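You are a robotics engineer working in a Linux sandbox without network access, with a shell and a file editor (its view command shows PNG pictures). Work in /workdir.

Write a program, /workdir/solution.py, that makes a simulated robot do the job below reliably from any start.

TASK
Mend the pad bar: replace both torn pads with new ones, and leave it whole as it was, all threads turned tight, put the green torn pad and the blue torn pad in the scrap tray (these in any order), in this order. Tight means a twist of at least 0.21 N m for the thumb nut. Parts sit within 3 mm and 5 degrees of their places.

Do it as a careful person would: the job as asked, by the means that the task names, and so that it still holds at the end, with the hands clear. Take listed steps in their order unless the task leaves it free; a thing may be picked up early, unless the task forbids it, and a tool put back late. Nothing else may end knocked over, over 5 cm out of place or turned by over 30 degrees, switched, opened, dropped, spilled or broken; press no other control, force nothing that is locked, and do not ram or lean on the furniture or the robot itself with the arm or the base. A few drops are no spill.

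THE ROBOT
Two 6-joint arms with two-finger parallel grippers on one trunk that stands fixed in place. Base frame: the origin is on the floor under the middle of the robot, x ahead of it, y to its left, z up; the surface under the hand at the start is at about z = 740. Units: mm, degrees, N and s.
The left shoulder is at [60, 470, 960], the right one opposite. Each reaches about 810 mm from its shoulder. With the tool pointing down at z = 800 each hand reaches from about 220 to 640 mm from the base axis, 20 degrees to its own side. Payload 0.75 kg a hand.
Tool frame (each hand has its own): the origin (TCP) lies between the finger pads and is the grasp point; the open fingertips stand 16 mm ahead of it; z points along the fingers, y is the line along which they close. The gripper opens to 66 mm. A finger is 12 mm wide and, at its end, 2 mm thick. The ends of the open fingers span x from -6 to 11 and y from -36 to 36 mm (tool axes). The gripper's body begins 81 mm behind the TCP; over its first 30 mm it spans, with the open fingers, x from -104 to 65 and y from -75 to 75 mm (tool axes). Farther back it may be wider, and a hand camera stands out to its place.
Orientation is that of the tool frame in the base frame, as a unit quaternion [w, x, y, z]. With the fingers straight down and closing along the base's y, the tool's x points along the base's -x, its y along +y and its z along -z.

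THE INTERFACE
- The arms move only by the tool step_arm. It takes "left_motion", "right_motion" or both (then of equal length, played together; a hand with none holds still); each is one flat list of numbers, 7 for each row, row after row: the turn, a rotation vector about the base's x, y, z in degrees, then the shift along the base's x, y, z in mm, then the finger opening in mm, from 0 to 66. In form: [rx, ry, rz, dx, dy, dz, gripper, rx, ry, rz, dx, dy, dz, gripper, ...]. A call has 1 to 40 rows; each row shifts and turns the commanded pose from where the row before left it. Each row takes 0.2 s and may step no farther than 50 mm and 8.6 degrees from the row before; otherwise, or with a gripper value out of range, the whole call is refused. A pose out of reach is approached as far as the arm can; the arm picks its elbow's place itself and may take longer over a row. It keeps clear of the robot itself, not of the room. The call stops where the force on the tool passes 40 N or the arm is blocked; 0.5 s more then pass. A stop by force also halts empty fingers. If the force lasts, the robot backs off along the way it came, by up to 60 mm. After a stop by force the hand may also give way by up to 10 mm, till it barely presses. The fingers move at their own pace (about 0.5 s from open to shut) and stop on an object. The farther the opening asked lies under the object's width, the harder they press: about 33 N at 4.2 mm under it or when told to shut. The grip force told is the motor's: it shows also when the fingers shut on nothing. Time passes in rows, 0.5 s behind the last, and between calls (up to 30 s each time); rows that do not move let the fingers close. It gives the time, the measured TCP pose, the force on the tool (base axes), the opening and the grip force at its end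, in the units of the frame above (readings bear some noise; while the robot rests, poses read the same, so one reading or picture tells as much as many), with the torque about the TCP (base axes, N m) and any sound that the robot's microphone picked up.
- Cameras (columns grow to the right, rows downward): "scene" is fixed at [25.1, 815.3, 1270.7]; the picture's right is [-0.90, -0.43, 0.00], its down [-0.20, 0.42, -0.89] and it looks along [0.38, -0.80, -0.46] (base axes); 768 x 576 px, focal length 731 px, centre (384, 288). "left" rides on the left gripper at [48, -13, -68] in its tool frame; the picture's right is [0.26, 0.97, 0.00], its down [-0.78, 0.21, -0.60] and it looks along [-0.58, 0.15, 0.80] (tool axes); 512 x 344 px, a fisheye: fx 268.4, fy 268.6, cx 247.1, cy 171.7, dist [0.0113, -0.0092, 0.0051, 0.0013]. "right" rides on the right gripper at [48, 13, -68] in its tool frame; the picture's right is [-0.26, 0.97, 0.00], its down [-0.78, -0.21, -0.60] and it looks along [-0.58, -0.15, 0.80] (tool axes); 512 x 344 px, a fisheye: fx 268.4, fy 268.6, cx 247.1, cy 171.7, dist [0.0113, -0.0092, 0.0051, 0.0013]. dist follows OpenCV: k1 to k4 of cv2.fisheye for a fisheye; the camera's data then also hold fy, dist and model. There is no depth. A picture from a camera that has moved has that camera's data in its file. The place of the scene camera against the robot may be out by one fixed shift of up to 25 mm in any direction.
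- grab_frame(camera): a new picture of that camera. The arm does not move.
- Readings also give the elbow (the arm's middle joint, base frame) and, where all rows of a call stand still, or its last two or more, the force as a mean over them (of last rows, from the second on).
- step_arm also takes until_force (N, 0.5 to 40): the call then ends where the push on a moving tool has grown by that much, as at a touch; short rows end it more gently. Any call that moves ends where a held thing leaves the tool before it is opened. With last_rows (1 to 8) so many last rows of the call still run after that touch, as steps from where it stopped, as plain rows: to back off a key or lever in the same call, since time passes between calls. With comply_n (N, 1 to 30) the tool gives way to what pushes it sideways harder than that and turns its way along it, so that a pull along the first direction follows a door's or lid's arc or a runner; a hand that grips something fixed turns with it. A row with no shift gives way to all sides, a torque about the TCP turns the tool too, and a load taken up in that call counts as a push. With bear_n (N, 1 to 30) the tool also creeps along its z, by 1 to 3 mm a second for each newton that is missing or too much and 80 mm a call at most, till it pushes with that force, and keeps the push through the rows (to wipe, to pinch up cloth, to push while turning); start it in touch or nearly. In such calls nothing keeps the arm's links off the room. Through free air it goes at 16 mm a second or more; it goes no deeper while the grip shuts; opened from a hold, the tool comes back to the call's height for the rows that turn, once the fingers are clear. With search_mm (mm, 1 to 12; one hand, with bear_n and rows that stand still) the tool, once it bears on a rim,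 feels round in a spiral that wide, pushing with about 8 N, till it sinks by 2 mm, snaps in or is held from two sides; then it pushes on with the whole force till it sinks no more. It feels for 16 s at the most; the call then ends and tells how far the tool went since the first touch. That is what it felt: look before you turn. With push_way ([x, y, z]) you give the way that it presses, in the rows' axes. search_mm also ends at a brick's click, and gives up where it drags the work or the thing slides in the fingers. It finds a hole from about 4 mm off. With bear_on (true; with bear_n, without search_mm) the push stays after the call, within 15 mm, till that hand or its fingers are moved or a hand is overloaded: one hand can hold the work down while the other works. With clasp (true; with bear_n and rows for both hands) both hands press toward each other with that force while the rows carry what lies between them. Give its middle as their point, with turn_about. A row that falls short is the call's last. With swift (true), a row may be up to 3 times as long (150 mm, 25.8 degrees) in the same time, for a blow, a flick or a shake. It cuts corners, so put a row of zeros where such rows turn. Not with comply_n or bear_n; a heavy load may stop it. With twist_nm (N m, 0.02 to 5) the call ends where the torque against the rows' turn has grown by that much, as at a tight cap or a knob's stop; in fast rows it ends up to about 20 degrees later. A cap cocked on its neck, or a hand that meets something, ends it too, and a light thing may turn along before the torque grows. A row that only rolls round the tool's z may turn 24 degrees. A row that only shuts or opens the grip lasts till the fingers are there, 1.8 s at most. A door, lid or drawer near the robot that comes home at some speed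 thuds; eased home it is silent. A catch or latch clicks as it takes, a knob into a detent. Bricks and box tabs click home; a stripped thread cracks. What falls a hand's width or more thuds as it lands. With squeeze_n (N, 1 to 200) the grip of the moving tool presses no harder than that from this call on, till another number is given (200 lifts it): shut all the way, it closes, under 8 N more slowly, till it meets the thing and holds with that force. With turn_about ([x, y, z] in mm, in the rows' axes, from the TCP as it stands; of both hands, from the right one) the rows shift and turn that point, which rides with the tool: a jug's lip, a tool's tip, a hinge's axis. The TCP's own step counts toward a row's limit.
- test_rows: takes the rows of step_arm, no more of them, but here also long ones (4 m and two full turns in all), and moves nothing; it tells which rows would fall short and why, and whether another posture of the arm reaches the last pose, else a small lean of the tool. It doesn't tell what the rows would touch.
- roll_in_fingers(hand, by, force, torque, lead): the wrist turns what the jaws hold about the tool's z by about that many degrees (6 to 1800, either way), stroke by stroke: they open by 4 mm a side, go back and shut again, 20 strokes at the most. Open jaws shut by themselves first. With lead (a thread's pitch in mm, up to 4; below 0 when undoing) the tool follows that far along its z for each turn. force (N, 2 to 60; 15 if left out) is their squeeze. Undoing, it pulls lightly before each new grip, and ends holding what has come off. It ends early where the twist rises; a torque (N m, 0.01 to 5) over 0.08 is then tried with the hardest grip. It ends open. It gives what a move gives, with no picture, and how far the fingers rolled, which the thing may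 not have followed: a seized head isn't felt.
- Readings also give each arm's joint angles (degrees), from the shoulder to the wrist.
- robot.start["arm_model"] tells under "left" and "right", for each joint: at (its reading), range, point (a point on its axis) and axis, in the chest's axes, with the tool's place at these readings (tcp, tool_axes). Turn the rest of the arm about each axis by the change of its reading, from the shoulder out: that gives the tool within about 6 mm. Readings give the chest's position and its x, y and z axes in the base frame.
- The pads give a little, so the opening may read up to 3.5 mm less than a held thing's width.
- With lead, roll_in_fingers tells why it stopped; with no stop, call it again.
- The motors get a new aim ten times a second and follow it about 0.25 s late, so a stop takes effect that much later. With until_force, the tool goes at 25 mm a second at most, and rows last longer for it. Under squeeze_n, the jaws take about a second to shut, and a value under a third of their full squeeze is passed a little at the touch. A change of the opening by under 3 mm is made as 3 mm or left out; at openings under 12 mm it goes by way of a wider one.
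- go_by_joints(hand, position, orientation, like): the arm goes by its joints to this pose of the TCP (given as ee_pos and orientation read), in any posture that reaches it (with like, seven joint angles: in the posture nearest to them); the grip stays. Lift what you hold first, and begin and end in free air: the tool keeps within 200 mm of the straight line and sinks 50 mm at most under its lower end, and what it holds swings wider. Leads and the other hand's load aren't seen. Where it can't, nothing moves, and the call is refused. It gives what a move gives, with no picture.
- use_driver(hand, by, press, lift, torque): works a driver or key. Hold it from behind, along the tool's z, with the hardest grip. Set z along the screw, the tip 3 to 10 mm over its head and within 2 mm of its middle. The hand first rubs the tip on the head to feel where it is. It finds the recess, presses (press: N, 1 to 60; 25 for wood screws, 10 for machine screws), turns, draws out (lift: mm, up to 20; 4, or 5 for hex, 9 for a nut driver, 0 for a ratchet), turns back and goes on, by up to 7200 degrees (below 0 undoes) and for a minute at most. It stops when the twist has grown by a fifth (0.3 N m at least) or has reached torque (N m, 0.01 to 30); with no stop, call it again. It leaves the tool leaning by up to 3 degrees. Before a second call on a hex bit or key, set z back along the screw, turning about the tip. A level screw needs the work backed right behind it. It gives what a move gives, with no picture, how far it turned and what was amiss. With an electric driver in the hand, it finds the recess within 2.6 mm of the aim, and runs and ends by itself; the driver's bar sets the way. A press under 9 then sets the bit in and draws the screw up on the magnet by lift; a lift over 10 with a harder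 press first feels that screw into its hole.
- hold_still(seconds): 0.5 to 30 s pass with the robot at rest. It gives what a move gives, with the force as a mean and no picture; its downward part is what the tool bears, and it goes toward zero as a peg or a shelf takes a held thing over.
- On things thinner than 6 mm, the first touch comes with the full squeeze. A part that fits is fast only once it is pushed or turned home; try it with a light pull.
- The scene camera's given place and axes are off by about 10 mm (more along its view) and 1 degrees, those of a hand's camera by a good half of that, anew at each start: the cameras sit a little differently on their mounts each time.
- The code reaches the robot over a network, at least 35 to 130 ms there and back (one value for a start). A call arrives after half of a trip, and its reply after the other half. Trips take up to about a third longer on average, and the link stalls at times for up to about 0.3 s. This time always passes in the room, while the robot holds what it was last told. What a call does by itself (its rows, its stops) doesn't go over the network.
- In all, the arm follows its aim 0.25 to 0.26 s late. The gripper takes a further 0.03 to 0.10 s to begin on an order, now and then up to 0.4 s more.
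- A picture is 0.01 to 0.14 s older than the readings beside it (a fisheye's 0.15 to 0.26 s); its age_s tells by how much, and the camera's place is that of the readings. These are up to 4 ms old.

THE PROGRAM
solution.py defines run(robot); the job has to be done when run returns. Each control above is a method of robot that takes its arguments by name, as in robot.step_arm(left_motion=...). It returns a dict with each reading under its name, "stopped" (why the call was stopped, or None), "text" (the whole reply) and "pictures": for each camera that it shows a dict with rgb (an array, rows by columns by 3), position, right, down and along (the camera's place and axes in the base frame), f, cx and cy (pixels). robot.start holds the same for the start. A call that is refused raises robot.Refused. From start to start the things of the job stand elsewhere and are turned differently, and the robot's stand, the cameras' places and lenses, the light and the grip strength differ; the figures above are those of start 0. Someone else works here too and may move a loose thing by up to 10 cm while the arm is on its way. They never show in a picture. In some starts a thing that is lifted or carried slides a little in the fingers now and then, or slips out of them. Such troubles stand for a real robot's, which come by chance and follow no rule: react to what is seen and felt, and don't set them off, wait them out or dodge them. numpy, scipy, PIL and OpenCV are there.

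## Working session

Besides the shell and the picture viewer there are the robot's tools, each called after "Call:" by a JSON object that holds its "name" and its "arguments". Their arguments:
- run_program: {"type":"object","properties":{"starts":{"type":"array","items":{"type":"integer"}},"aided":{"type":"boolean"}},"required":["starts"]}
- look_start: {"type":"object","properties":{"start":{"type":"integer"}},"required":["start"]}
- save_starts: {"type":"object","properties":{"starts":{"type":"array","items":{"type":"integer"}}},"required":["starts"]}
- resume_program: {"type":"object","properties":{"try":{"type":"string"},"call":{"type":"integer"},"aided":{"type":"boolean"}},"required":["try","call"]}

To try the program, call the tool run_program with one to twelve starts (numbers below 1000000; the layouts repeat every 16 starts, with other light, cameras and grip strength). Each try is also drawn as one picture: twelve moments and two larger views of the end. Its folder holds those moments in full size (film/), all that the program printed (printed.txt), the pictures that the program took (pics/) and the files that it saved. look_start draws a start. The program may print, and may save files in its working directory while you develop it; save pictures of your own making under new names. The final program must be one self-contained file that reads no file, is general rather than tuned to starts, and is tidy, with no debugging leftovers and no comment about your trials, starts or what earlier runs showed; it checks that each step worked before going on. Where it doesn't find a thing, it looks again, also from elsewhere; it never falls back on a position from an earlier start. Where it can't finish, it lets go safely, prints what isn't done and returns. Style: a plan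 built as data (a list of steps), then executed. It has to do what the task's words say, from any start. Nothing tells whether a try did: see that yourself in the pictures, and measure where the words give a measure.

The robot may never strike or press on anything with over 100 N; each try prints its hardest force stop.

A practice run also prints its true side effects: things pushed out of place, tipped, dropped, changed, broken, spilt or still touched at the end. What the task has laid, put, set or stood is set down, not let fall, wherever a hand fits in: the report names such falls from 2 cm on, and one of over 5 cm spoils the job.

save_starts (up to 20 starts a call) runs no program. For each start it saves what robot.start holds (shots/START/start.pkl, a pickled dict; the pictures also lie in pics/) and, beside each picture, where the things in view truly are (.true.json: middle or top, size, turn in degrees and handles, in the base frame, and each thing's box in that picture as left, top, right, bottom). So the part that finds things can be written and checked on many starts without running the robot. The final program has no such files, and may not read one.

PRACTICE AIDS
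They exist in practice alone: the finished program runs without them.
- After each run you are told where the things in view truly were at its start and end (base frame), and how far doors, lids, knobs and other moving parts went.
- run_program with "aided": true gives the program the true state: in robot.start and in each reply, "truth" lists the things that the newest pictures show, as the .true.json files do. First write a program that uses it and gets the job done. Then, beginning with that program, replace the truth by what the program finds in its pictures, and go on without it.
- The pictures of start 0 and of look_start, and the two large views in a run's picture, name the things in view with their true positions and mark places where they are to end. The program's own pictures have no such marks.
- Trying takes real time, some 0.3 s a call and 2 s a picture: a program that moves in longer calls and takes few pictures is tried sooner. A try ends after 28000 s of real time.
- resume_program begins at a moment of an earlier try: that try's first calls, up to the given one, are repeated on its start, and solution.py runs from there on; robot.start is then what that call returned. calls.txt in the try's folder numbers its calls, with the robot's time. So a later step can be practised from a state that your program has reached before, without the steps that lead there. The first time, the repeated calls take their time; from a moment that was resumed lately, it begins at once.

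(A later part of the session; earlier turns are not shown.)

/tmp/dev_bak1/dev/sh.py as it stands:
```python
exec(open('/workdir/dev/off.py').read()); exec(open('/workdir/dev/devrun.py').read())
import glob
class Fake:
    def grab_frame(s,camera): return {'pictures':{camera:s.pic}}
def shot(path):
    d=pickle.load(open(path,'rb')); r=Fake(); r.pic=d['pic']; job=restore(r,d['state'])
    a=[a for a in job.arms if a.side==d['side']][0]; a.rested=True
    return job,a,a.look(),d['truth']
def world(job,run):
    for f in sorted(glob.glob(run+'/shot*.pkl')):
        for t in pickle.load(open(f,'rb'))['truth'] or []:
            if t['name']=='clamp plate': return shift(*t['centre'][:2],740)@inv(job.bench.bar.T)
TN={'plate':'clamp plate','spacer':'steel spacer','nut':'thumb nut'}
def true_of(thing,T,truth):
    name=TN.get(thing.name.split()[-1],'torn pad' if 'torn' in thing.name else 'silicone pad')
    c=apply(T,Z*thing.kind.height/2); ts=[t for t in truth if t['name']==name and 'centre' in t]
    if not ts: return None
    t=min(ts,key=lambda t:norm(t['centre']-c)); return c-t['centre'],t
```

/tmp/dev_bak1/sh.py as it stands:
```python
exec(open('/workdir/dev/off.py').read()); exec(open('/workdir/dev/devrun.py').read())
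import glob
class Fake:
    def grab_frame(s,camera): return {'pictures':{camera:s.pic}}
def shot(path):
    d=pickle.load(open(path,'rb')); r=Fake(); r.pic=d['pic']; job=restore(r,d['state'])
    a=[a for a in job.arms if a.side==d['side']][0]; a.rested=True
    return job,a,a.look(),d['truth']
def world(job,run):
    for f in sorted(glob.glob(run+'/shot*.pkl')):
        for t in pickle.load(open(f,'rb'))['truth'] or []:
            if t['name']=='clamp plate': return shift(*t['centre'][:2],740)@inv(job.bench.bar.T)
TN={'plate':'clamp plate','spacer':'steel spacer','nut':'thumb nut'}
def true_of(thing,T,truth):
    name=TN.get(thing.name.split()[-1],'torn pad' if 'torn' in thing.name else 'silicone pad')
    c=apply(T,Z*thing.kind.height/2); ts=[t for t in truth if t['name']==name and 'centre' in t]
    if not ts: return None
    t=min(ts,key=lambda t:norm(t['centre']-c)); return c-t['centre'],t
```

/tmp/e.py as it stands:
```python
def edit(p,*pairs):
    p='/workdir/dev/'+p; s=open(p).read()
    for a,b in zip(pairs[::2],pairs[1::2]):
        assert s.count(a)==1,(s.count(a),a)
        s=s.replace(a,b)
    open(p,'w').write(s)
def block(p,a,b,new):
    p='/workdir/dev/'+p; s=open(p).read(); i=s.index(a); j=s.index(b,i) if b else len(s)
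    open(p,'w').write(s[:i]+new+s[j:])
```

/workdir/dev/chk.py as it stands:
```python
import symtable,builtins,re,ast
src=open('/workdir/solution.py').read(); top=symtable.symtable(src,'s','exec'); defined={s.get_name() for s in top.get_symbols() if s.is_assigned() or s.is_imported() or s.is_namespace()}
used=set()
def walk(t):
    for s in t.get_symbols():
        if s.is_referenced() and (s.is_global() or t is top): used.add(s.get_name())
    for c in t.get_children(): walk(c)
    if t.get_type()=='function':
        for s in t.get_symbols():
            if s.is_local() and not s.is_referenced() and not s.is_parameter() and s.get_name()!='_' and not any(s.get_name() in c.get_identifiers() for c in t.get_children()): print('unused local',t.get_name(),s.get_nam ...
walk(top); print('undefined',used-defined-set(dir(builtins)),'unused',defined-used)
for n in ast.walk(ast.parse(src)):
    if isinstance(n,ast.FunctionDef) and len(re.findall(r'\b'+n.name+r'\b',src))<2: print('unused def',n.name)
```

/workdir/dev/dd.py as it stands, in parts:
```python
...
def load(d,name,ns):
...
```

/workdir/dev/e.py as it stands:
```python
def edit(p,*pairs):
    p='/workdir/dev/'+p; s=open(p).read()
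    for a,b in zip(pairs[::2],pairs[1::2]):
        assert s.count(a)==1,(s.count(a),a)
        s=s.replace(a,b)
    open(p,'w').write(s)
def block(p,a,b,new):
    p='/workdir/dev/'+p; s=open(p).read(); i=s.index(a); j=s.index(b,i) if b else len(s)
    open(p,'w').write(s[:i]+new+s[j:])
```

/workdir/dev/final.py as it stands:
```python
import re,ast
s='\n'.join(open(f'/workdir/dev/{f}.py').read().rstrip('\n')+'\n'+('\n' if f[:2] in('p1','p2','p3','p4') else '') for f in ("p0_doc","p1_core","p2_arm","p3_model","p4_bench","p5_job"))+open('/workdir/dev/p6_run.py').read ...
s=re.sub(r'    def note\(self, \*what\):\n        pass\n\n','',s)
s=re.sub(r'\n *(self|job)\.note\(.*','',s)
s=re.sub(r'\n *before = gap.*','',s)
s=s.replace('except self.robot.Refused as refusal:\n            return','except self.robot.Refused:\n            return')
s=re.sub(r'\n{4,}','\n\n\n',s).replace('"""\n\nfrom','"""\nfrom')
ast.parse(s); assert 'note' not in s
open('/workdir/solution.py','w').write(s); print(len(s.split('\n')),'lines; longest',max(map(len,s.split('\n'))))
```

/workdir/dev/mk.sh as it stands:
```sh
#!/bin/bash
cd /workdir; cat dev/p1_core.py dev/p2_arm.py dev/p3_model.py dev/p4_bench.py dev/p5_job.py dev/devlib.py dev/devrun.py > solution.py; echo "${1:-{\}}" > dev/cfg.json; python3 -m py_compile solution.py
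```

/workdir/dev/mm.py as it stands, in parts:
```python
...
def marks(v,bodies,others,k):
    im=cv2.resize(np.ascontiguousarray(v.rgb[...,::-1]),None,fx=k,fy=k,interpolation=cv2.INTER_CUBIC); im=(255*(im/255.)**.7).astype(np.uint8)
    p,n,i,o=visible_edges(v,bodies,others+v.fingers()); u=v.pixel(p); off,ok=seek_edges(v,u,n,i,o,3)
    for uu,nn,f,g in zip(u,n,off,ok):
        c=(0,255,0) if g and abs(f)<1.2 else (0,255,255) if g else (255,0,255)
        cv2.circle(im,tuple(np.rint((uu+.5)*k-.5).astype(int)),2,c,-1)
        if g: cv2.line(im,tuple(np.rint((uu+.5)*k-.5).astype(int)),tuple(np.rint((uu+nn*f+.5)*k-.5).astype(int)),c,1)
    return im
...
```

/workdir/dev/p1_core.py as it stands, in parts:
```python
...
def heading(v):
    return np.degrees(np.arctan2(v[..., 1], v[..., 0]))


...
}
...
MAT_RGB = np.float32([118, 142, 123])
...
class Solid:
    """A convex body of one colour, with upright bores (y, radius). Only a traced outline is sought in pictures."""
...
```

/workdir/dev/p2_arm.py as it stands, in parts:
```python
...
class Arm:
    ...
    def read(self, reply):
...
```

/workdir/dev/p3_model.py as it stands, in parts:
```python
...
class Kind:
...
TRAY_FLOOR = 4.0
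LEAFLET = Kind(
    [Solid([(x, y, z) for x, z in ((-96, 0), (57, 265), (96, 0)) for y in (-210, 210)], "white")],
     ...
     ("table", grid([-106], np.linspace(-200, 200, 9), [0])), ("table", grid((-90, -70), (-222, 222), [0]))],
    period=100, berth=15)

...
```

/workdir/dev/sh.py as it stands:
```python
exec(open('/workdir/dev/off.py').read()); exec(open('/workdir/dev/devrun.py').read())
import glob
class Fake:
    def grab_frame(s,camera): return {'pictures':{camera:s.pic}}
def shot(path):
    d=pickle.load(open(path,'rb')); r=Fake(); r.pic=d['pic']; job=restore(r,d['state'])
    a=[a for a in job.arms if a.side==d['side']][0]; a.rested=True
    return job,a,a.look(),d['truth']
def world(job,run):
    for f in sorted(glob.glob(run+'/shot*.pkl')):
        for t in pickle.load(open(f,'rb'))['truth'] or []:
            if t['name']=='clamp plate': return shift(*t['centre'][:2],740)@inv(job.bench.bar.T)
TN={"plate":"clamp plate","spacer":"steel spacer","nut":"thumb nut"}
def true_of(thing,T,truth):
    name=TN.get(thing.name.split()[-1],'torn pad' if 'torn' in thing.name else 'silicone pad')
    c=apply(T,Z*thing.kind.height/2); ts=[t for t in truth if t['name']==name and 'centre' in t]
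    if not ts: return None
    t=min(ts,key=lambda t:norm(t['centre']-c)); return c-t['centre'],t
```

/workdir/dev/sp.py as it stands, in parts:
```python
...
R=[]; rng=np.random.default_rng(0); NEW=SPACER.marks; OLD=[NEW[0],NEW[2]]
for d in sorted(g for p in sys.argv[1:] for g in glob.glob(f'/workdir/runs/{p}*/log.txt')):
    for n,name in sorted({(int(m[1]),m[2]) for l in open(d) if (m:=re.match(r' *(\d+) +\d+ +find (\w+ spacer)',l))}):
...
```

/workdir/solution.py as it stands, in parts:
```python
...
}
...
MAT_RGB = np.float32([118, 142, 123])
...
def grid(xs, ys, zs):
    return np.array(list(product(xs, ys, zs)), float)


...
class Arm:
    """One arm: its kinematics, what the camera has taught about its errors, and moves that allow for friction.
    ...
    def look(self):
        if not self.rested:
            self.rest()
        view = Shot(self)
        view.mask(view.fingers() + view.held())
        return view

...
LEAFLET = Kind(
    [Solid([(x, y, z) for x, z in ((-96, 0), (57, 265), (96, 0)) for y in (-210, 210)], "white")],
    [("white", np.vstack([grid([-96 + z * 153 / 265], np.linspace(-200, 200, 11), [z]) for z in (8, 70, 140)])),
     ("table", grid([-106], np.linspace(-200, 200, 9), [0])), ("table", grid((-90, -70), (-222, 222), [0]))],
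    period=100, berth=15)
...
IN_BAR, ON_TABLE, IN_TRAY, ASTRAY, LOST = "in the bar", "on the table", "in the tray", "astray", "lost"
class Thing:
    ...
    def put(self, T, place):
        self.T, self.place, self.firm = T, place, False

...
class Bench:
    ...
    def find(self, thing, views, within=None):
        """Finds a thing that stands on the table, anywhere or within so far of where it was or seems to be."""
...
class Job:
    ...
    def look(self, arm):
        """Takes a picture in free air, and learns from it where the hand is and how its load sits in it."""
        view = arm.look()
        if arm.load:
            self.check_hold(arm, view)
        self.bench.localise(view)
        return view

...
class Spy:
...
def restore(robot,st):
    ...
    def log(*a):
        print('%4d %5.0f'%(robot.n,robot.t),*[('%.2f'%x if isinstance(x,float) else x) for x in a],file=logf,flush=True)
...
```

Call:
{"name": "run_program", "arguments": {"starts": [235,1003,1019,1035,1051,1067,1083,1099], "aided": true}}

```text
start 235: the program ran to its end; ended at 124 s after 82 calls; force stops 0; side effects: none; picture: runs/065_start235/film.png
truly, at the start (base frame, mm): silicone pad middle [297.0, -62.0, 763.0], turned 155.0 degrees; silicone pad middle [385.0, 132.0, 783.0], turned -90.0 degrees; silicone pad middle [385.0, 68.0, 783.0], turned -90.0 degrees; silicone pad middle [256.0, -304.0, 763.0], turned -79.0 degrees; clamp plate middle [385.0, 100.0, 776.0], turned -90.0 degrees; steel spacer middle [385.0, 242.0, 792.0], turned -90.0 degrees; steel spacer middle [385.0, -42.0, 792.0], turned -90.0 degrees; thumb nut middle [385.0, 242.0, 813.0], turned -90.0 degrees; thumb nut middle [385.0, -42.0, 813.0], turned -90.0 degrees; torn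 pad middle [385.0, 196.0, 783.0], turned -90.0 degrees; torn pad middle [385.0, 4.0, 783.0], turned -90.0 degrees; scrap tray top [460.0, -225.0, 744.0], turned -90.0 degrees; pad bar leaflet middle [541.0, 173.0, 873.0], turned -90.0 degrees; scrap tray middle [460.0, -225.0, 755.0], turned -90.0 degrees
truly, at the end (base frame, mm): silicone pad middle [297.0, -62.0, 763.0], turned 155.0 degrees; silicone pad middle [385.0, 132.0, 783.0], turned -90.0 degrees; silicone pad middle [385.0, 68.0, 783.0], turned -90.0 degrees; silicone pad middle [256.0, -304.0, 763.0], turned -79.0 degrees; clamp plate middle [385.0, 100.0, 776.0], turned -90.0 degrees; steel spacer middle [385.0, -42.0, 792.0], turned -90.0 degrees; thumb nut middle [385.0, -42.0, 813.0], turned -90.0 degrees; torn pad middle [385.0, 196.0, 783.0], turned -90.0 degrees; torn pad middle [385.0, 4.0, 783.0], turned -90.0 degrees; scrap tray top [460.0, -225.0, 744.0], turned -90.0 degrees; pad bar leaflet middle [541.0, 173.0, 873.0], turned -90.0 degrees; scrap tray middle [460.0, -225.0, 755.0], turned -90.0 degrees
steps 1 real 125 s cpu 20 MB 304

start 1003: the program ran to its end; ended at 225 s after 159 calls; force stops 0; side effects: none; picture: runs/065_start1003/film.png
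truly, at the start (base frame, mm): silicone pad middle [297.0, -62.0, 763.0], turned 155.0 degrees; silicone pad middle [385.0, 132.0, 783.0], turned -90.0 degrees; silicone pad middle [385.0, 68.0, 783.0], turned -90.0 degrees; silicone pad middle [256.0, -304.0, 763.0], turned -79.0 degrees; clamp plate middle [385.0, 100.0, 776.0], turned -90.0 degrees; steel spacer middle [385.0, 242.0, 792.0], turned -90.0 degrees; steel spacer middle [385.0, -42.0, 792.0], turned -90.0 degrees; thumb nut middle [385.0, 242.0, 813.0], turned -90.0 degrees; thumb nut middle [385.0, -42.0, 813.0], turned -90.0 degrees; torn pad middle [385.0, 196.0, 783.0], turned -90.0 degrees; torn pad middle [385.0, 4.0, 783.0], turned -90.0 degrees; scrap tray top [460.0, -225.0, 744.0], turned -90.0 degrees; pad bar leaflet middle [541.0, 173.0, 873.0], turned -90.0 degrees; scrap tray middle [460.0, -225.0, 755.0], turned -90.0 degrees
truly, at the end (base frame, mm): silicone pad middle [297.0, -62.0, 763.0], turned 155.0 degrees; silicone pad middle [385.0, 132.0, 783.0], turned -90.0 degrees; silicone pad middle [385.0, 68.0, 783.0], turned -90.0 degrees; silicone pad middle [256.0, -304.0, 763.0], turned -79.0 degrees; clamp plate middle [385.0, 100.0, 776.0], turned -90.0 degrees; steel spacer middle [385.0, 242.0, 792.0], turned -90.0 degrees; steel spacer middle [385.0, -42.0, 792.0], turned -90.0 degrees; thumb nut middle [385.0, 242.0, 813.0], turned -90.0 degrees; thumb nut middle [385.0, -42.0, 813.0], turned -90.0 degrees; torn pad middle [385.0, 196.0, 783.0], turned -90.0 degrees; torn pad middle [385.0, 4.0, 783.0], turned -90.0 degrees; scrap tray top [460.0, -225.0, 744.0], turned -90.0 degrees; pad bar leaflet middle [541.0, 173.0, 873.0], turned -90.0 degrees; scrap tray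 middle [460.0, -225.0, 755.0], turned -90.0 degrees
survey: the leaflet is nowhere to be seen
steps 1 real 199 s cpu 29 MB 312

start 1019: the program ran to its end; ended at 113 s after 82 calls; force stops 0; side effects: none; picture: runs/065_start1019/film.png
truly, at the start (base frame, mm): silicone pad middle [297.0, -62.0, 763.0], turned 155.0 degrees; silicone pad middle [385.0, 132.0, 783.0], turned -90.0 degrees; silicone pad middle [385.0, 68.0, 783.0], turned -90.0 degrees; silicone pad middle [256.0, -304.0, 763.0], turned -79.0 degrees; clamp plate middle [385.0, 100.0, 776.0], turned -90.0 degrees; steel spacer middle [385.0, 242.0, 792.0], turned -90.0 degrees; steel spacer middle [385.0, -42.0, 792.0], turned -90.0 degrees; thumb nut middle [385.0, 242.0, 813.0], turned -90.0 degrees; thumb nut middle [385.0, -42.0, 813.0], turned -90.0 degrees; torn pad middle [385.0, 196.0, 783.0], turned -90.0 degrees; torn pad middle [385.0, 4.0, 783.0], turned -90.0 degrees; scrap tray top [460.0, -225.0, 744.0], turned -90.0 degrees; scrap tray middle [460.0, -225.0, 755.0], turned -90.0 degrees; pad bar leaflet middle [541.0, 173.0, 873.0], turned -90.0 degrees
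truly, at the end (base frame, mm): silicone pad middle [297.0, -62.0, 763.0], turned 155.0 degrees; silicone pad middle [385.0, 132.0, 783.0], turned -90.0 degrees; silicone pad middle [385.0, 68.0, 783.0], turned -90.0 degrees; silicone pad middle [256.0, -304.0, 763.0], turned -79.0 degrees; clamp plate middle [385.0, 100.0, 776.0], turned -90.0 degrees; steel spacer middle [385.0, 242.0, 792.0], turned -90.0 degrees; steel spacer middle [385.0, -42.0, 792.0], turned -90.0 degrees; thumb nut middle [385.0, -42.0, 813.0], turned -90.0 degrees; torn pad middle [385.0, 196.0, 783.0], turned -90.0 degrees; torn pad middle [385.0, 4.0, 783.0], turned -90.0 degrees; scrap tray top [460.0, -225.0, 744.0], turned -90.0 degrees; pad bar leaflet middle [541.0, 173.0, 873.0], turned -90.0 degrees; scrap tray middle [460.0, -225.0, 755.0], turned -90.0 degrees
steps 1 real 119 s cpu 20 MB 312

start 1035: the program ran to its end; ended at 123 s after 82 calls; force stops 0; side effects: none; picture: runs/065_start1035/film.png
truly, at the start (base frame, mm): silicone pad middle [297.0, -62.0, 763.0], turned 155.0 degrees; silicone pad middle [385.0, 132.0, 783.0], turned -90.0 degrees; silicone pad middle [385.0, 68.0, 783.0], turned -90.0 degrees; silicone pad middle [256.0, -304.0, 763.0], turned -79.0 degrees; clamp plate middle [385.0, 100.0, 776.0], turned -90.0 degrees; steel spacer middle [385.0, 242.0, 792.0], turned -90.0 degrees; steel spacer middle [385.0, -42.0, 792.0], turned -90.0 degrees; thumb nut middle [385.0, 242.0, 813.0], turned -90.0 degrees; thumb nut middle [385.0, -42.0, 813.0], turned -90.0 degrees; torn pad middle [385.0, 196.0, 783.0], turned -90.0 degrees; torn pad middle [385.0, 4.0, 783.0], turned -90.0 degrees; scrap tray top [460.0, -225.0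, 744.0], turned -90.0 degrees; pad bar leaflet middle [541.0, 173.0, 873.0], turned -90.0 degrees; scrap tray middle [460.0, -225.0, 755.0], turned -90.0 degrees
truly, at the end (base frame, mm): silicone pad middle [297.0, -62.0, 763.0], turned 155.0 degrees; silicone pad middle [385.0, 132.0, 783.0], turned -90.0 degrees; silicone pad middle [385.0, 68.0, 783.0], turned -90.0 degrees; silicone pad middle [256.0, -304.0, 763.0], turned -79.0 degrees; clamp plate middle [385.0, 100.0, 776.0], turned -90.0 degrees; steel spacer middle [385.0, 242.0, 792.0], turned -90.0 degrees; steel spacer middle [385.0, -42.0, 792.0], turned -90.0 degrees; thumb nut middle [385.0, -42.0, 813.0], turned -90.0 degrees; torn pad middle [385.0, 196.0, 783.0], turned -90.0 degrees; torn pad middle [385.0, 4.0, 783.0], turned -90.0 degrees; pad bar leaflet middle [541.0, 173.0, 873.0], turned -90.0 degrees; scrap tray middle [460.0, -225.0, 755.0], turned -90.0 degrees
steps 1 real 135 s cpu 25 MB 312

start 1051: the program ran to its end; ended at 235 s after 159 calls; force stops 0; side effects: none; picture: runs/065_start1051/film.png
truly, at the start (base frame, mm): silicone pad middle [297.0, -62.0, 763.0], turned 155.0 degrees; silicone pad middle [385.0, 132.0, 783.0], turned -90.0 degrees; silicone pad middle [385.0, 68.0, 783.0], turned -90.0 degrees; silicone pad middle [256.0, -304.0, 763.0], turned -79.0 degrees; clamp plate middle [385.0, 100.0, 776.0], turned -90.0 degrees; steel spacer middle [385.0, 242.0, 792.0], turned -90.0 degrees; steel spacer middle [385.0, -42.0, 792.0], turned -90.0 degrees; thumb nut middle [385.0, 242.0, 813.0], turned -90.0 degrees; thumb nut middle [385.0, -42.0, 813.0], turned -90.0 degrees; torn pad middle [385.0, 196.0, 783.0], turned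 -90.0 degrees; torn pad middle [385.0, 4.0, 783.0], turned -90.0 degrees; scrap tray top [460.0, -225.0, 744.0], turned -90.0 degrees; scrap tray middle [460.0, -225.0, 755.0], turned -90.0 degrees; pad bar leaflet middle [541.0, 173.0, 873.0], turned -90.0 degrees
truly, at the end (base frame, mm): silicone pad middle [297.0, -62.0, 763.0], turned 155.0 degrees; silicone pad middle [385.0, 132.0, 783.0], turned -90.0 degrees; silicone pad middle [385.0, 68.0, 783.0], turned -90.0 degrees; silicone pad middle [256.0, -304.0, 763.0], turned -79.0 degrees; clamp plate middle [385.0, 100.0, 776.0], turned -90.0 degrees; steel spacer middle [385.0, 242.0, 792.0], turned -90.0 degrees; steel spacer middle [385.0, -42.0, 792.0], turned -90.0 degrees; thumb nut middle [385.0, 242.0, 813.0], turned -90.0 degrees; thumb nut middle [385.0, -42.0, 813.0], turned -90.0 degrees; torn pad middle [385.0, 196.0, 783.0], turned -90.0 degrees; torn pad middle [385.0, 4.0, 783.0], turned -90.0 degrees; scrap tray top [460.0, -225.0, 744.0], turned -90.0 degrees; pad bar leaflet middle [541.0, 173.0, 873.0], turned -90.0 degrees; scrap tray middle [460.0, -225.0, 755.0], turned -90.0 degrees
survey: the leaflet is nowhere to be seen
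steps 1 real 213 s cpu 32 MB 313

start 1067: the program ran to its end; ended at 116 s after 82 calls; force stops 0; side effects: none; picture: runs/065_start1067/film.png
truly, at the start (base frame, mm): silicone pad middle [297.0, -62.0, 763.0], turned 155.0 degrees; silicone pad middle [385.0, 132.0, 783.0], turned -90.0 degrees; silicone pad middle [385.0, 68.0, 783.0], turned -90.0 degrees; silicone pad middle [256.0, -304.0, 763.0], turned -79.0 degrees; clamp plate middle [385.0, 100.0, 776.0], turned -90.0 degrees; steel spacer middle [385.0, 242.0, 792.0], turned -90.0 degrees; steel spacer middle [385.0, -42.0, 792.0], turned -90.0 degrees; thumb nut middle [385.0, 242.0, 813.0], turned -90.0 degrees; thumb nut middle [385.0, -42.0, 813.0], turned -90.0 degrees; torn pad middle [385.0, 196.0, 783.0], turned -90.0 degrees; torn pad middle [385.0, 4.0, 783.0], turned -90.0 degrees; scrap tray top [460.0, -225.0, 744.0], turned -90.0 degrees; pad bar leaflet middle [541.0, 173.0, 873.0], turned -90.0 degrees; scrap tray middle [460.0, -225.0, 755.0], turned -90.0 degrees
truly, at the end (base frame, mm): silicone pad middle [297.0, -62.0, 763.0], turned 155.0 degrees; silicone pad middle [385.0, 132.0, 783.0], turned -90.0 degrees; silicone pad middle [385.0, 68.0, 783.0], turned -90.0 degrees; silicone pad middle [256.0, -304.0, 763.0], turned -79.0 degrees; clamp plate middle [385.0, 100.0, 776.0], turned -90.0 degrees; steel spacer middle [385.0, 242.0, 792.0], turned -90.0 degrees; steel spacer middle [385.0, -42.0, 792.0], turned -90.0 degrees; thumb nut middle [385.0, 242.0, 813.0], turned -90.0 degrees; thumb nut middle [385.0, -42.0, 813.0], turned -90.0 degrees; torn pad middle [385.0, 196.0, 783.0], turned -90.0 degrees; torn pad middle [385.0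, 4.0, 783.0], turned -90.0 degrees; pad bar leaflet middle [541.0, 173.0, 873.0], turned -90.0 degrees; scrap tray middle [460.0, -225.0, 755.0], turned -90.0 degrees
steps 1 real 121 s cpu 22 MB 312

start 1083: the program ran to its end; ended at 121 s after 82 calls; force stops 0; side effects: none; picture: runs/065_start1083/film.png
truly, at the start (base frame, mm): silicone pad middle [297.0, -62.0, 763.0], turned 155.0 degrees; silicone pad middle [385.0, 132.0, 783.0], turned -90.0 degrees; silicone pad middle [385.0, 68.0, 783.0], turned -90.0 degrees; silicone pad middle [256.0, -304.0, 763.0], turned -79.0 degrees; clamp plate middle [385.0, 100.0, 776.0], turned -90.0 degrees; steel spacer middle [385.0, 242.0, 792.0], turned -90.0 degrees; steel spacer middle [385.0, -42.0, 792.0], turned -90.0 degrees; thumb nut middle [385.0, 242.0, 813.0], turned -90.0 degrees; thumb nut middle [385.0, -42.0, 813.0], turned -90.0 degrees; torn pad middle [385.0, 196.0, 783.0], turned -90.0 degrees; torn pad middle [385.0, 4.0, 783.0], turned -90.0 degrees; scrap tray top [460.0, -225.0, 744.0], turned -90.0 degrees; pad bar leaflet middle [541.0, 173.0, 873.0], turned -90.0 degrees; scrap tray middle [460.0, -225.0, 755.0], turned -90.0 degrees
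truly, at the end (base frame, mm): silicone pad middle [297.0, -62.0, 763.0], turned 155.0 degrees; silicone pad middle [385.0, 132.0, 783.0], turned -90.0 degrees; silicone pad middle [385.0, 68.0, 783.0], turned -90.0 degrees; silicone pad middle [256.0, -304.0, 763.0], turned -79.0 degrees; clamp plate middle [385.0, 100.0, 776.0], turned -90.0 degrees; steel spacer middle [385.0, 242.0, 792.0], turned -90.0 degrees; steel spacer middle [385.0, -42.0, 792.0], turned -90.0 degrees; thumb nut middle [385.0, 242.0, 813.0], turned -90.0 degrees; thumb nut middle [385.0, -42.0, 813.0], turned -90.0 degrees; torn pad middle [385.0, 196.0, 783.0], turned -90.0 degrees; torn pad middle [385.0, 4.0, 783.0], turned -90.0 degrees; scrap tray top [460.0, -225.0, 744.0], turned -90.0 degrees; pad bar leaflet middle [541.0, 173.0, 873.0], turned -90.0 degrees; scrap tray middle [460.0, -225.0, 755.0], turned -90.0 degrees
steps 1 real 136 s cpu 25 MB 306

start 1099: the program ran to its end; ended at 123 s after 82 calls; force stops 0; side effects: none; picture: runs/065_start1099/film.png
truly, at the start (base frame, mm): silicone pad middle [297.0, -62.0, 763.0], turned 155.0 degrees; silicone pad middle [385.0, 132.0, 783.0], turned -90.0 degrees; silicone pad middle [385.0, 68.0, 783.0], turned -90.0 degrees; silicone pad middle [256.0, -304.0, 763.0], turned -79.0 degrees; clamp plate middle [385.0, 100.0, 776.0], turned -90.0 degrees; steel spacer middle [385.0, 242.0, 792.0], turned -90.0 degrees; steel spacer middle [385.0, -42.0, 792.0], turned -90.0 degrees; thumb nut middle [385.0, 242.0, 813.0], turned -90.0 degrees; thumb nut middle [385.0, -42.0, 813.0], turned -90.0 degrees; torn pad middle [385.0, 196.0, 783.0], turned -90.0 degrees; torn pad middle [385.0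, 4.0, 783.0], turned -90.0 degrees; scrap tray top [460.0, -225.0, 744.0], turned -90.0 degrees; pad bar leaflet middle [541.0, 173.0, 873.0], turned -90.0 degrees; scrap tray middle [460.0, -225.0, 755.0], turned -90.0 degrees
truly, at the end (base frame, mm): silicone pad middle [297.0, -62.0, 763.0], turned 155.0 degrees; silicone pad middle [385.0, 132.0, 783.0], turned -90.0 degrees; silicone pad middle [385.0, 68.0, 783.0], turned -90.0 degrees; silicone pad middle [256.0, -304.0, 763.0], turned -79.0 degrees; clamp plate middle [385.0, 100.0, 776.0], turned -90.0 degrees; steel spacer middle [385.0, -42.0, 792.0], turned -90.0 degrees; thumb nut middle [385.0, 242.0, 813.0], turned -90.0 degrees; thumb nut middle [385.0, -42.0, 813.0], turned -90.0 degrees; torn pad middle [385.0, 196.0, 783.0], turned -90.0 degrees; torn pad middle [385.0, 4.0, 783.0], turned -90.0 degrees; scrap tray top [460.0, -225.0, 744.0], turned -90.0 degrees; pad bar leaflet middle [541.0, 173.0, 873.0], turned -90.0 degrees; scrap tray middle [460.0, -225.0, 755.0], turned -90.0 degrees
steps 1 real 138 s cpu 25 MB 312
```

```bash
cd /workdir && for d in runs/065_*; do echo $d; grep -E "find leaflet|TROUBLE" $d/log.txt; done; cat > /tmp/l.py <<'E'
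exec(open('/workdir/dev/sh.py').read())
for f in sorted(glob.glob('/workdir/runs/06[0-5]*/step1.pkl')+glob.glob('/workdir/runs/05[17]*/step1.pkl')):
    st=pickle.load(open(f,'rb')); d=os.path.dirname(f); L=st['things']['leaflet']['T']; B=st['things']['bar']['T']; tl=pl=None
    for g in sorted(glob.glob(d+'/shot*.pkl'))[:25]:
        for t in pickle.load(open(g,'rb'))['truth'] or []:
            if 'leaflet' in t['name']: tl=t
            if t['name']=='clamp plate' and pl is None: pl=t
    if tl and pl:
        r=inv(B)@L; print(d.split('/')[-1],(r[:2,3]-(np.array(tl['centre'][:2])-pl['centre'][:2])).round(),round(heading(r[:3,0])-(tl['yaw']+90),1))
E
python3 /tmp/l.py
```

```text
runs/065_start1003
  33    42     find leaflet 0.69 449 0.73 [ 0.78 -0.06  1.5  -0.15  1.18 -0.44]
  73    99     find leaflet 0.68 327 0.28 [ 5.43 10.33  1.12  0.37  0.26 -4.47]
  73    99 TROUBLE the leaflet is nowhere to be seen
 110   149     find leaflet 0.67 546 0.95 [ 5.52 17.51  6.5   0.02 -0.47 -6.28]
 150   206     find leaflet 0.68 785 0.72 [ 4.65 29.4   4.32 -0.01 -0.47 -5.79]
runs/065_start1019
  33    40     find leaflet 0.69 442 0.71 [ 0.04  3.    0.93 -0.13  1.42 -0.26]
  73    94     find leaflet 0.68 644 0.54 [ 8.53  6.67  0.29  0.02  0.99 -6.31]
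runs/065_start1035
  33    43     find leaflet 0.69 483 0.80 [-0.48  3.87  6.26 -0.17 -0.35 -0.43]
  73   103     find leaflet 0.69 933 0.78 [-1.54 -2.03  4.59  0.41  0.59 -0.17]
runs/065_start1051
  33    44     find leaflet 0.68 491 0.86 [-0.35 -0.2   6.14 -0.04 -0.33 -0.42]
  73   105     find leaflet 0.68 345 0.29 [ 5.79  8.94  1.8   0.29  0.63 -5.03]
  73   105 TROUBLE the leaflet is nowhere to be seen
 110   156     find leaflet 0.66 557 0.96 [-0.34  1.68  6.4  -0.07 -0.38 -1.88]
 150   214     find leaflet 0.68 568 0.49 [ 6.83  3.71  1.22  0.07  1.32 -6.3 ]
runs/065_start1067
  33    42     find leaflet 0.69 483 0.78 [-1.22  4.15  5.27 -0.19 -0.34 -0.38]
  73    96     find leaflet 0.67 430 0.35 [ 6.92  9.6   0.08  0.14  0.28 -6.98]
runs/065_start1083
  33    43     find leaflet 0.67 337 0.56 [11.24 12.56  0.96  0.35 -0.34 -3.62]
  73   101     find leaflet 0.69 488 0.41 [ 5.88  5.58  0.35  0.12  1.21 -5.47]
runs/065_start1099
  33    43     find leaflet 0.68 496 0.85 [-0.31 -0.27  6.08 -0.13 -0.35 -0.48]
  73   103     find leaflet 0.68 989 0.81 [-0.14 -6.63  5.31  0.33 -0.06 -0.22]
runs/065_start235
  33    44     find leaflet 0.68 471 0.80 [ 0.16 -0.81  4.83  0.35  0.19 -0.28]
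  73   102     find leaflet 0.68 1007 0.82 [-0.53 -0.34  4.64  0.56  0.21 -1.62]
051_start101 [-1. -1.] -0.0
051_start104 [-1.  0.] 0.5
051_start106 [-1.  1.] 0.7
051_start108 [-1.  0.] -0.5
051_start128 [ 4. -5.] -0.5
051_start129 [-0. -0.] 0.6
051_start131 [-1.  1.] -0.7
051_start134 [  1. -14.] -0.1
051_start135 [-0.  0.] 0.3
051_start139 [-0. -0.] 0.6
051_start143 [-1.  1.] -0.4
051_start98 [-0. -1.] 0.1
057_start161 [-1.  0.] 0.3
057_start162 [0. 1.] 0.3
057_start163 [0. 1.] -0.6
057_start168 [-0.  0.] 0.4
057_start170 [-1.  1.] 0.3
057_start173 [-1.  0.] -0.0
057_start179 [0. 0.] -0.6
057_start184 [-0.  0.] 0.4
057_start186 [-0.  1.] 0.4
057_start202 [-1.  0.] 0.5
060_start117 [-1.  1.] -0.3
060_start162 [-1.  1.] 0.3
060_start163 [-0.  1.] -0.5
060_start165 [-0.  1.] -0.0
060_start170 [-1.  1.] 0.6
060_start186 [-0.  1.] 0.7
062_start215 [-1.  1.] 0.2
062_start217 [-2. -0.] 0.3
065_start1003 [-1.  0.] 0.8
065_start1019 [  1. -26.] 0.2
065_start1035 [-1.  1.] 0.4
065_start1051 [  1. -33.] 0.3
065_start1067 [ -0. -23.] 1.1
065_start1083 [  0. -36.] 1.1
065_start1099 [-0.  0.] 0.4
065_start235 [-0.  1.] 0.5
```

```bash
cd /workdir && cp dev/bak/final_063.py solution.py && cat > dev/lf.py <<'E'
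exec(open('/workdir/dev/sh.py').read())
import re
Arm.note=lambda *a:None
face=LEAFLET.marks[0][1]; OLD=list(LEAFLET.marks)
rim=np.vstack([grid([-96 + z * 153 / 265], (-202,202), [z]) for z in (8,40,70,105,140)])
VAR={'old':OLD,'A':[("not table",face)]+OLD,'B':[("not table",rim)]+OLD}
def views_of(d,upto):
    fs=sorted(glob.glob(d+'/shot*.pkl')); ns=[int(f[-8:-4]) for f in fs]
    nxt=next(f for f,n in zip(fs,ns) if n>upto); D=pickle.load(open(nxt,'rb')); r=Fake(); job=restore(r,D['state']); out=[]; tl=pl=None
    seen={'left':0,'right':0}
    for f,n in zip(fs,ns):
        if n>upto: break
        s=pickle.load(open(f,'rb')); a=[a for a in job.arms if a.side==s['side']][0]; sa=[x for x in s['state']['arms'] if x['side']==a.side][0]
        for t in s['truth'] or []:
            if 'leaflet' in t['name']: tl=t
            if t['name']=='clamp plate': pl=t
        seen[a.side]+=1
        if seen[a.side]<=3: continue
        a.q,a.width,a.rested,r.pic=sa['q'],sa['width'],True,s['pic']; out.append(a.look())
    return job,out,tl,pl
R={k:[] for k in VAR}
for d in sorted(g for p in sys.argv[1:] for g in glob.glob(f'/workdir/runs/{p}*')):
    if not os.path.exists(d+'/log.txt'): continue
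    ns=[int(l.split()[0]) for l in open(d+'/log.txt') if 'find leaflet' in l][:2]
    for n in ns:
        job,views,tl,pl=views_of(d,n); b=job.bench; t=b.things['leaflet']
        if not tl: continue
        row=[]
        for k,mk in VAR.items():
            t.kind.marks=mk; t.put(None,LOST); rec=[]; b.note=lambda w,t,s,f: rec.append((round(float(s),2),f.found,round(f.share,2)))
            ok=b.find(t,views); e=ok and ((inv(b.bar.T)@t.T)[:2,3]-(np.array(tl['centre'][:2])-pl['centre'][:2])).round()
            R[k].append((norm(e) if ok else 99,rec[0][2],rec[0][0])); row.append(f'{k} {rec[0]} {e}')
        if max(R[k][-1][0] for k in VAR)>6: print(d.split('/')[-1],n,*row,sep=' | ')
for k,v in R.items(): v=np.array(v); print(k,len(v),'bad',(v[:,0]>6).sum(),'share',np.percentile(v[:,1],[0,10,50]),'score',v[:,2].min())
E
python3 dev/lf.py 065 051 050 > /tmp/a.txt 2>&1 & python3 dev/lf.py 057 060 053 > /tmp/b.txt 2>&1; wait; cat /tmp/a.txt /tmp/b.txt
```

```text
050_start126 | 73 | old (0.7, 557, 0.58) [  6. -25.] | A (0.71, 820, 0.82) [-1.  1.] | B (0.7, 820, 0.82) [-1.  1.]
051_start128 | 73 | old (0.71, 683, 0.72) [ 4. -5.] | A (0.69, 837, 0.88) [-1.  0.] | B (0.69, 837, 0.88) [-1.  0.]
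051_start134 | 73 | old (0.7, 591, 0.54) [  1. -14.] | A (0.7, 908, 0.81) [-2.  2.] | B (0.7, 908, 0.81) [-2.  2.]
Traceback (most recent call last):
ValueError: not enough values to unpack (expected 2, got 0)

During handling of the above exception, another exception occurred:

Traceback (most recent call last):
  File "/workdir/dev/lf.py", line 31, in <module>
    ok=b.find(t,views); e=ok and ((inv(b.bar.T)@t.T)[:2,3]-(np.array(tl['centre'][:2])-pl['centre'][:2])).round()
                                   ~~~^^^^^^^^^
numpy.linalg.LinAlgError: 0-dimensional array given. Array must be at least two-dimensional
053_start36 | 33 | old (0.69, 265, 0.56) [  4. -10.] | A (0.7, 442, 0.88) [-1.  0.] | B (0.7, 440, 0.87) [-1.  0.]
old 42 bad 1 share [0.56 0.79 0.87] score 0.69
A 42 bad 0 share [0.65 0.8  0.87] score 0.68
B 42 bad 0 share [0.65 0.8  0.87] score 0.67
```

```bash
cd /workdir && sed -i 's/        if not tl: continue/        if not tl or b.bar.T is None: continue/' dev/lf.py && (python3 dev/lf.py 065 > /tmp/a.txt 2>&1 & python3 dev/lf.py 050 051 062 > /tmp/b.txt 2>&1; wait; cat /tmp/a.txt /tmp/b.txt)
```

```text
065_start1019 | 73 | old (0.68, 644, 0.54) [  1. -26.] | A (0.69, 947, 0.79) [-1.  1.] | B (0.69, 947, 0.79) [-1.  1.]
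065_start1067 | 73 | old (0.67, 430, 0.35) [ -0. -23.] | A (0.68, 905, 0.73) [-1.  1.] | B (0.68, 905, 0.73) [-1.  1.]
065_start1083 | 73 | old (0.69, 488, 0.41) [  0. -36.] | A (0.7, 965, 0.8) [-1.  0.] | B (0.69, 970, 0.8) [-1.  0.]
old 14 bad 3 share [0.35 0.45 0.78] score 0.67
A 14 bad 0 share [0.67 0.72 0.8 ] score 0.68
B 14 bad 0 share [0.67 0.72 0.8 ] score 0.68
050_start126 | 73 | old (0.7, 557, 0.58) [  6. -25.] | A (0.71, 820, 0.82) [-1.  1.] | B (0.7, 820, 0.82) [-1.  1.]
051_start128 | 73 | old (0.71, 683, 0.72) [ 4. -5.] | A (0.69, 837, 0.88) [-1.  0.] | B (0.69, 837, 0.88) [-1.  0.]
051_start134 | 73 | old (0.7, 591, 0.54) [  1. -14.] | A (0.7, 908, 0.81) [-2.  2.] | B (0.7, 908, 0.81) [-2.  2.]
old 34 bad 3 share [0.54 0.65 0.86] score 0.68
A 34 bad 0 share [0.64 0.79 0.86] score 0.69
B 34 bad 0 share [0.64 0.79 0.86] score 0.68
```

```bash
cd /workdir && grep -n -A5 '^LEAFLET' dev/p3_model.py && python3 - <<'E'
exec(open('dev/e.py').read())
block('p3_model.py','LEAFLET = Kind(','    period=100','''LEAFLET_FACE = np.vstack([grid([-96 + z * 153 / 265], np.linspace(-200, 200, 11), [z]) for z in (8, 70, 140)])
LEAFLET = Kind(
    [Solid([(x, y, z) for x, z in ((-96, 0), (57, 265), (96, 0)) for y in (-210, 210)], "white")],
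    [("white", LEAFLET_FACE), ("not table", LEAFLET_FACE),
     ("table", grid([-106], np.linspace(-200, 200, 9), [0])), ("table", grid((-90, -70), (-222, 222), [0]))],
''')
edit('p1_core.py','COLOUR = {name: i for','# Where the mat has a sheen it suits the pale colours too, so a pale thing also has to be "not table".\nCOLOUR = {name: i for')
E
python3 dev/final.py; python3 dev/chk.py | tail -2; awk 'length>120' solution.py | wc -l; diff solution.py dev/bak/final_063.py; cp solution.py dev/bak/final_066.py
```

```text
131:LEAFLET = Kind(
132-    [Solid([(x, y, z) for x, z in ((-96, 0), (57, 265), (96, 0)) for y in (-210, 210)], "white")],
133-    [("white", np.vstack([grid([-96 + z * 153 / 265], np.linspace(-200, 200, 11), [z]) for z in (8, 70, 140)])),
134-     ("table", grid([-106], np.linspace(-200, 200, 9), [0])), ("table", grid((-90, -70), (-222, 222), [0]))],
135-    period=100, berth=15)
136-
1975 lines; longest 120
undefined set() unused {'FINGER_HULLS', 'run', 't'}
unused def __post_init__
0
105,106c105
< # Where the mat has a sheen it suits the pale colours too, so a pale thing also has to be "not table".
< COLOUR = {name: i for i, name in enumerate([*COLOURS, "any", "not table"])}
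---
> COLOUR = {name: i for i, name in enumerate([*COLOURS, "any"])}
131c130
<         self.like = np.dstack([like, np.full_like(a, .8), .8 - like[..., COLOUR["table"]]]).astype(np.float16)
---
>         self.like = np.dstack([like, np.full_like(a, .8)]).astype(np.float16)
900c899
<     [("chrome", ring(7, 24, 10)), ("not table", ring(6, 24, 10)), ("table", ring(13, 24, 10))],
---
>     [("chrome", ring(7, 24, 10)), ("table", ring(13, 24, 10))],
921d919
< LEAFLET_FACE = np.vstack([grid([-96 + z * 153 / 265], np.linspace(-200, 200, 11), [z]) for z in (8, 70, 140)])
924c922
<     [("white", LEAFLET_FACE), ("not table", LEAFLET_FACE),
---
>     [("white", np.vstack([grid([-96 + z * 153 / 265], np.linspace(-200, 200, 11), [z]) for z in (8, 70, 140)])),
```

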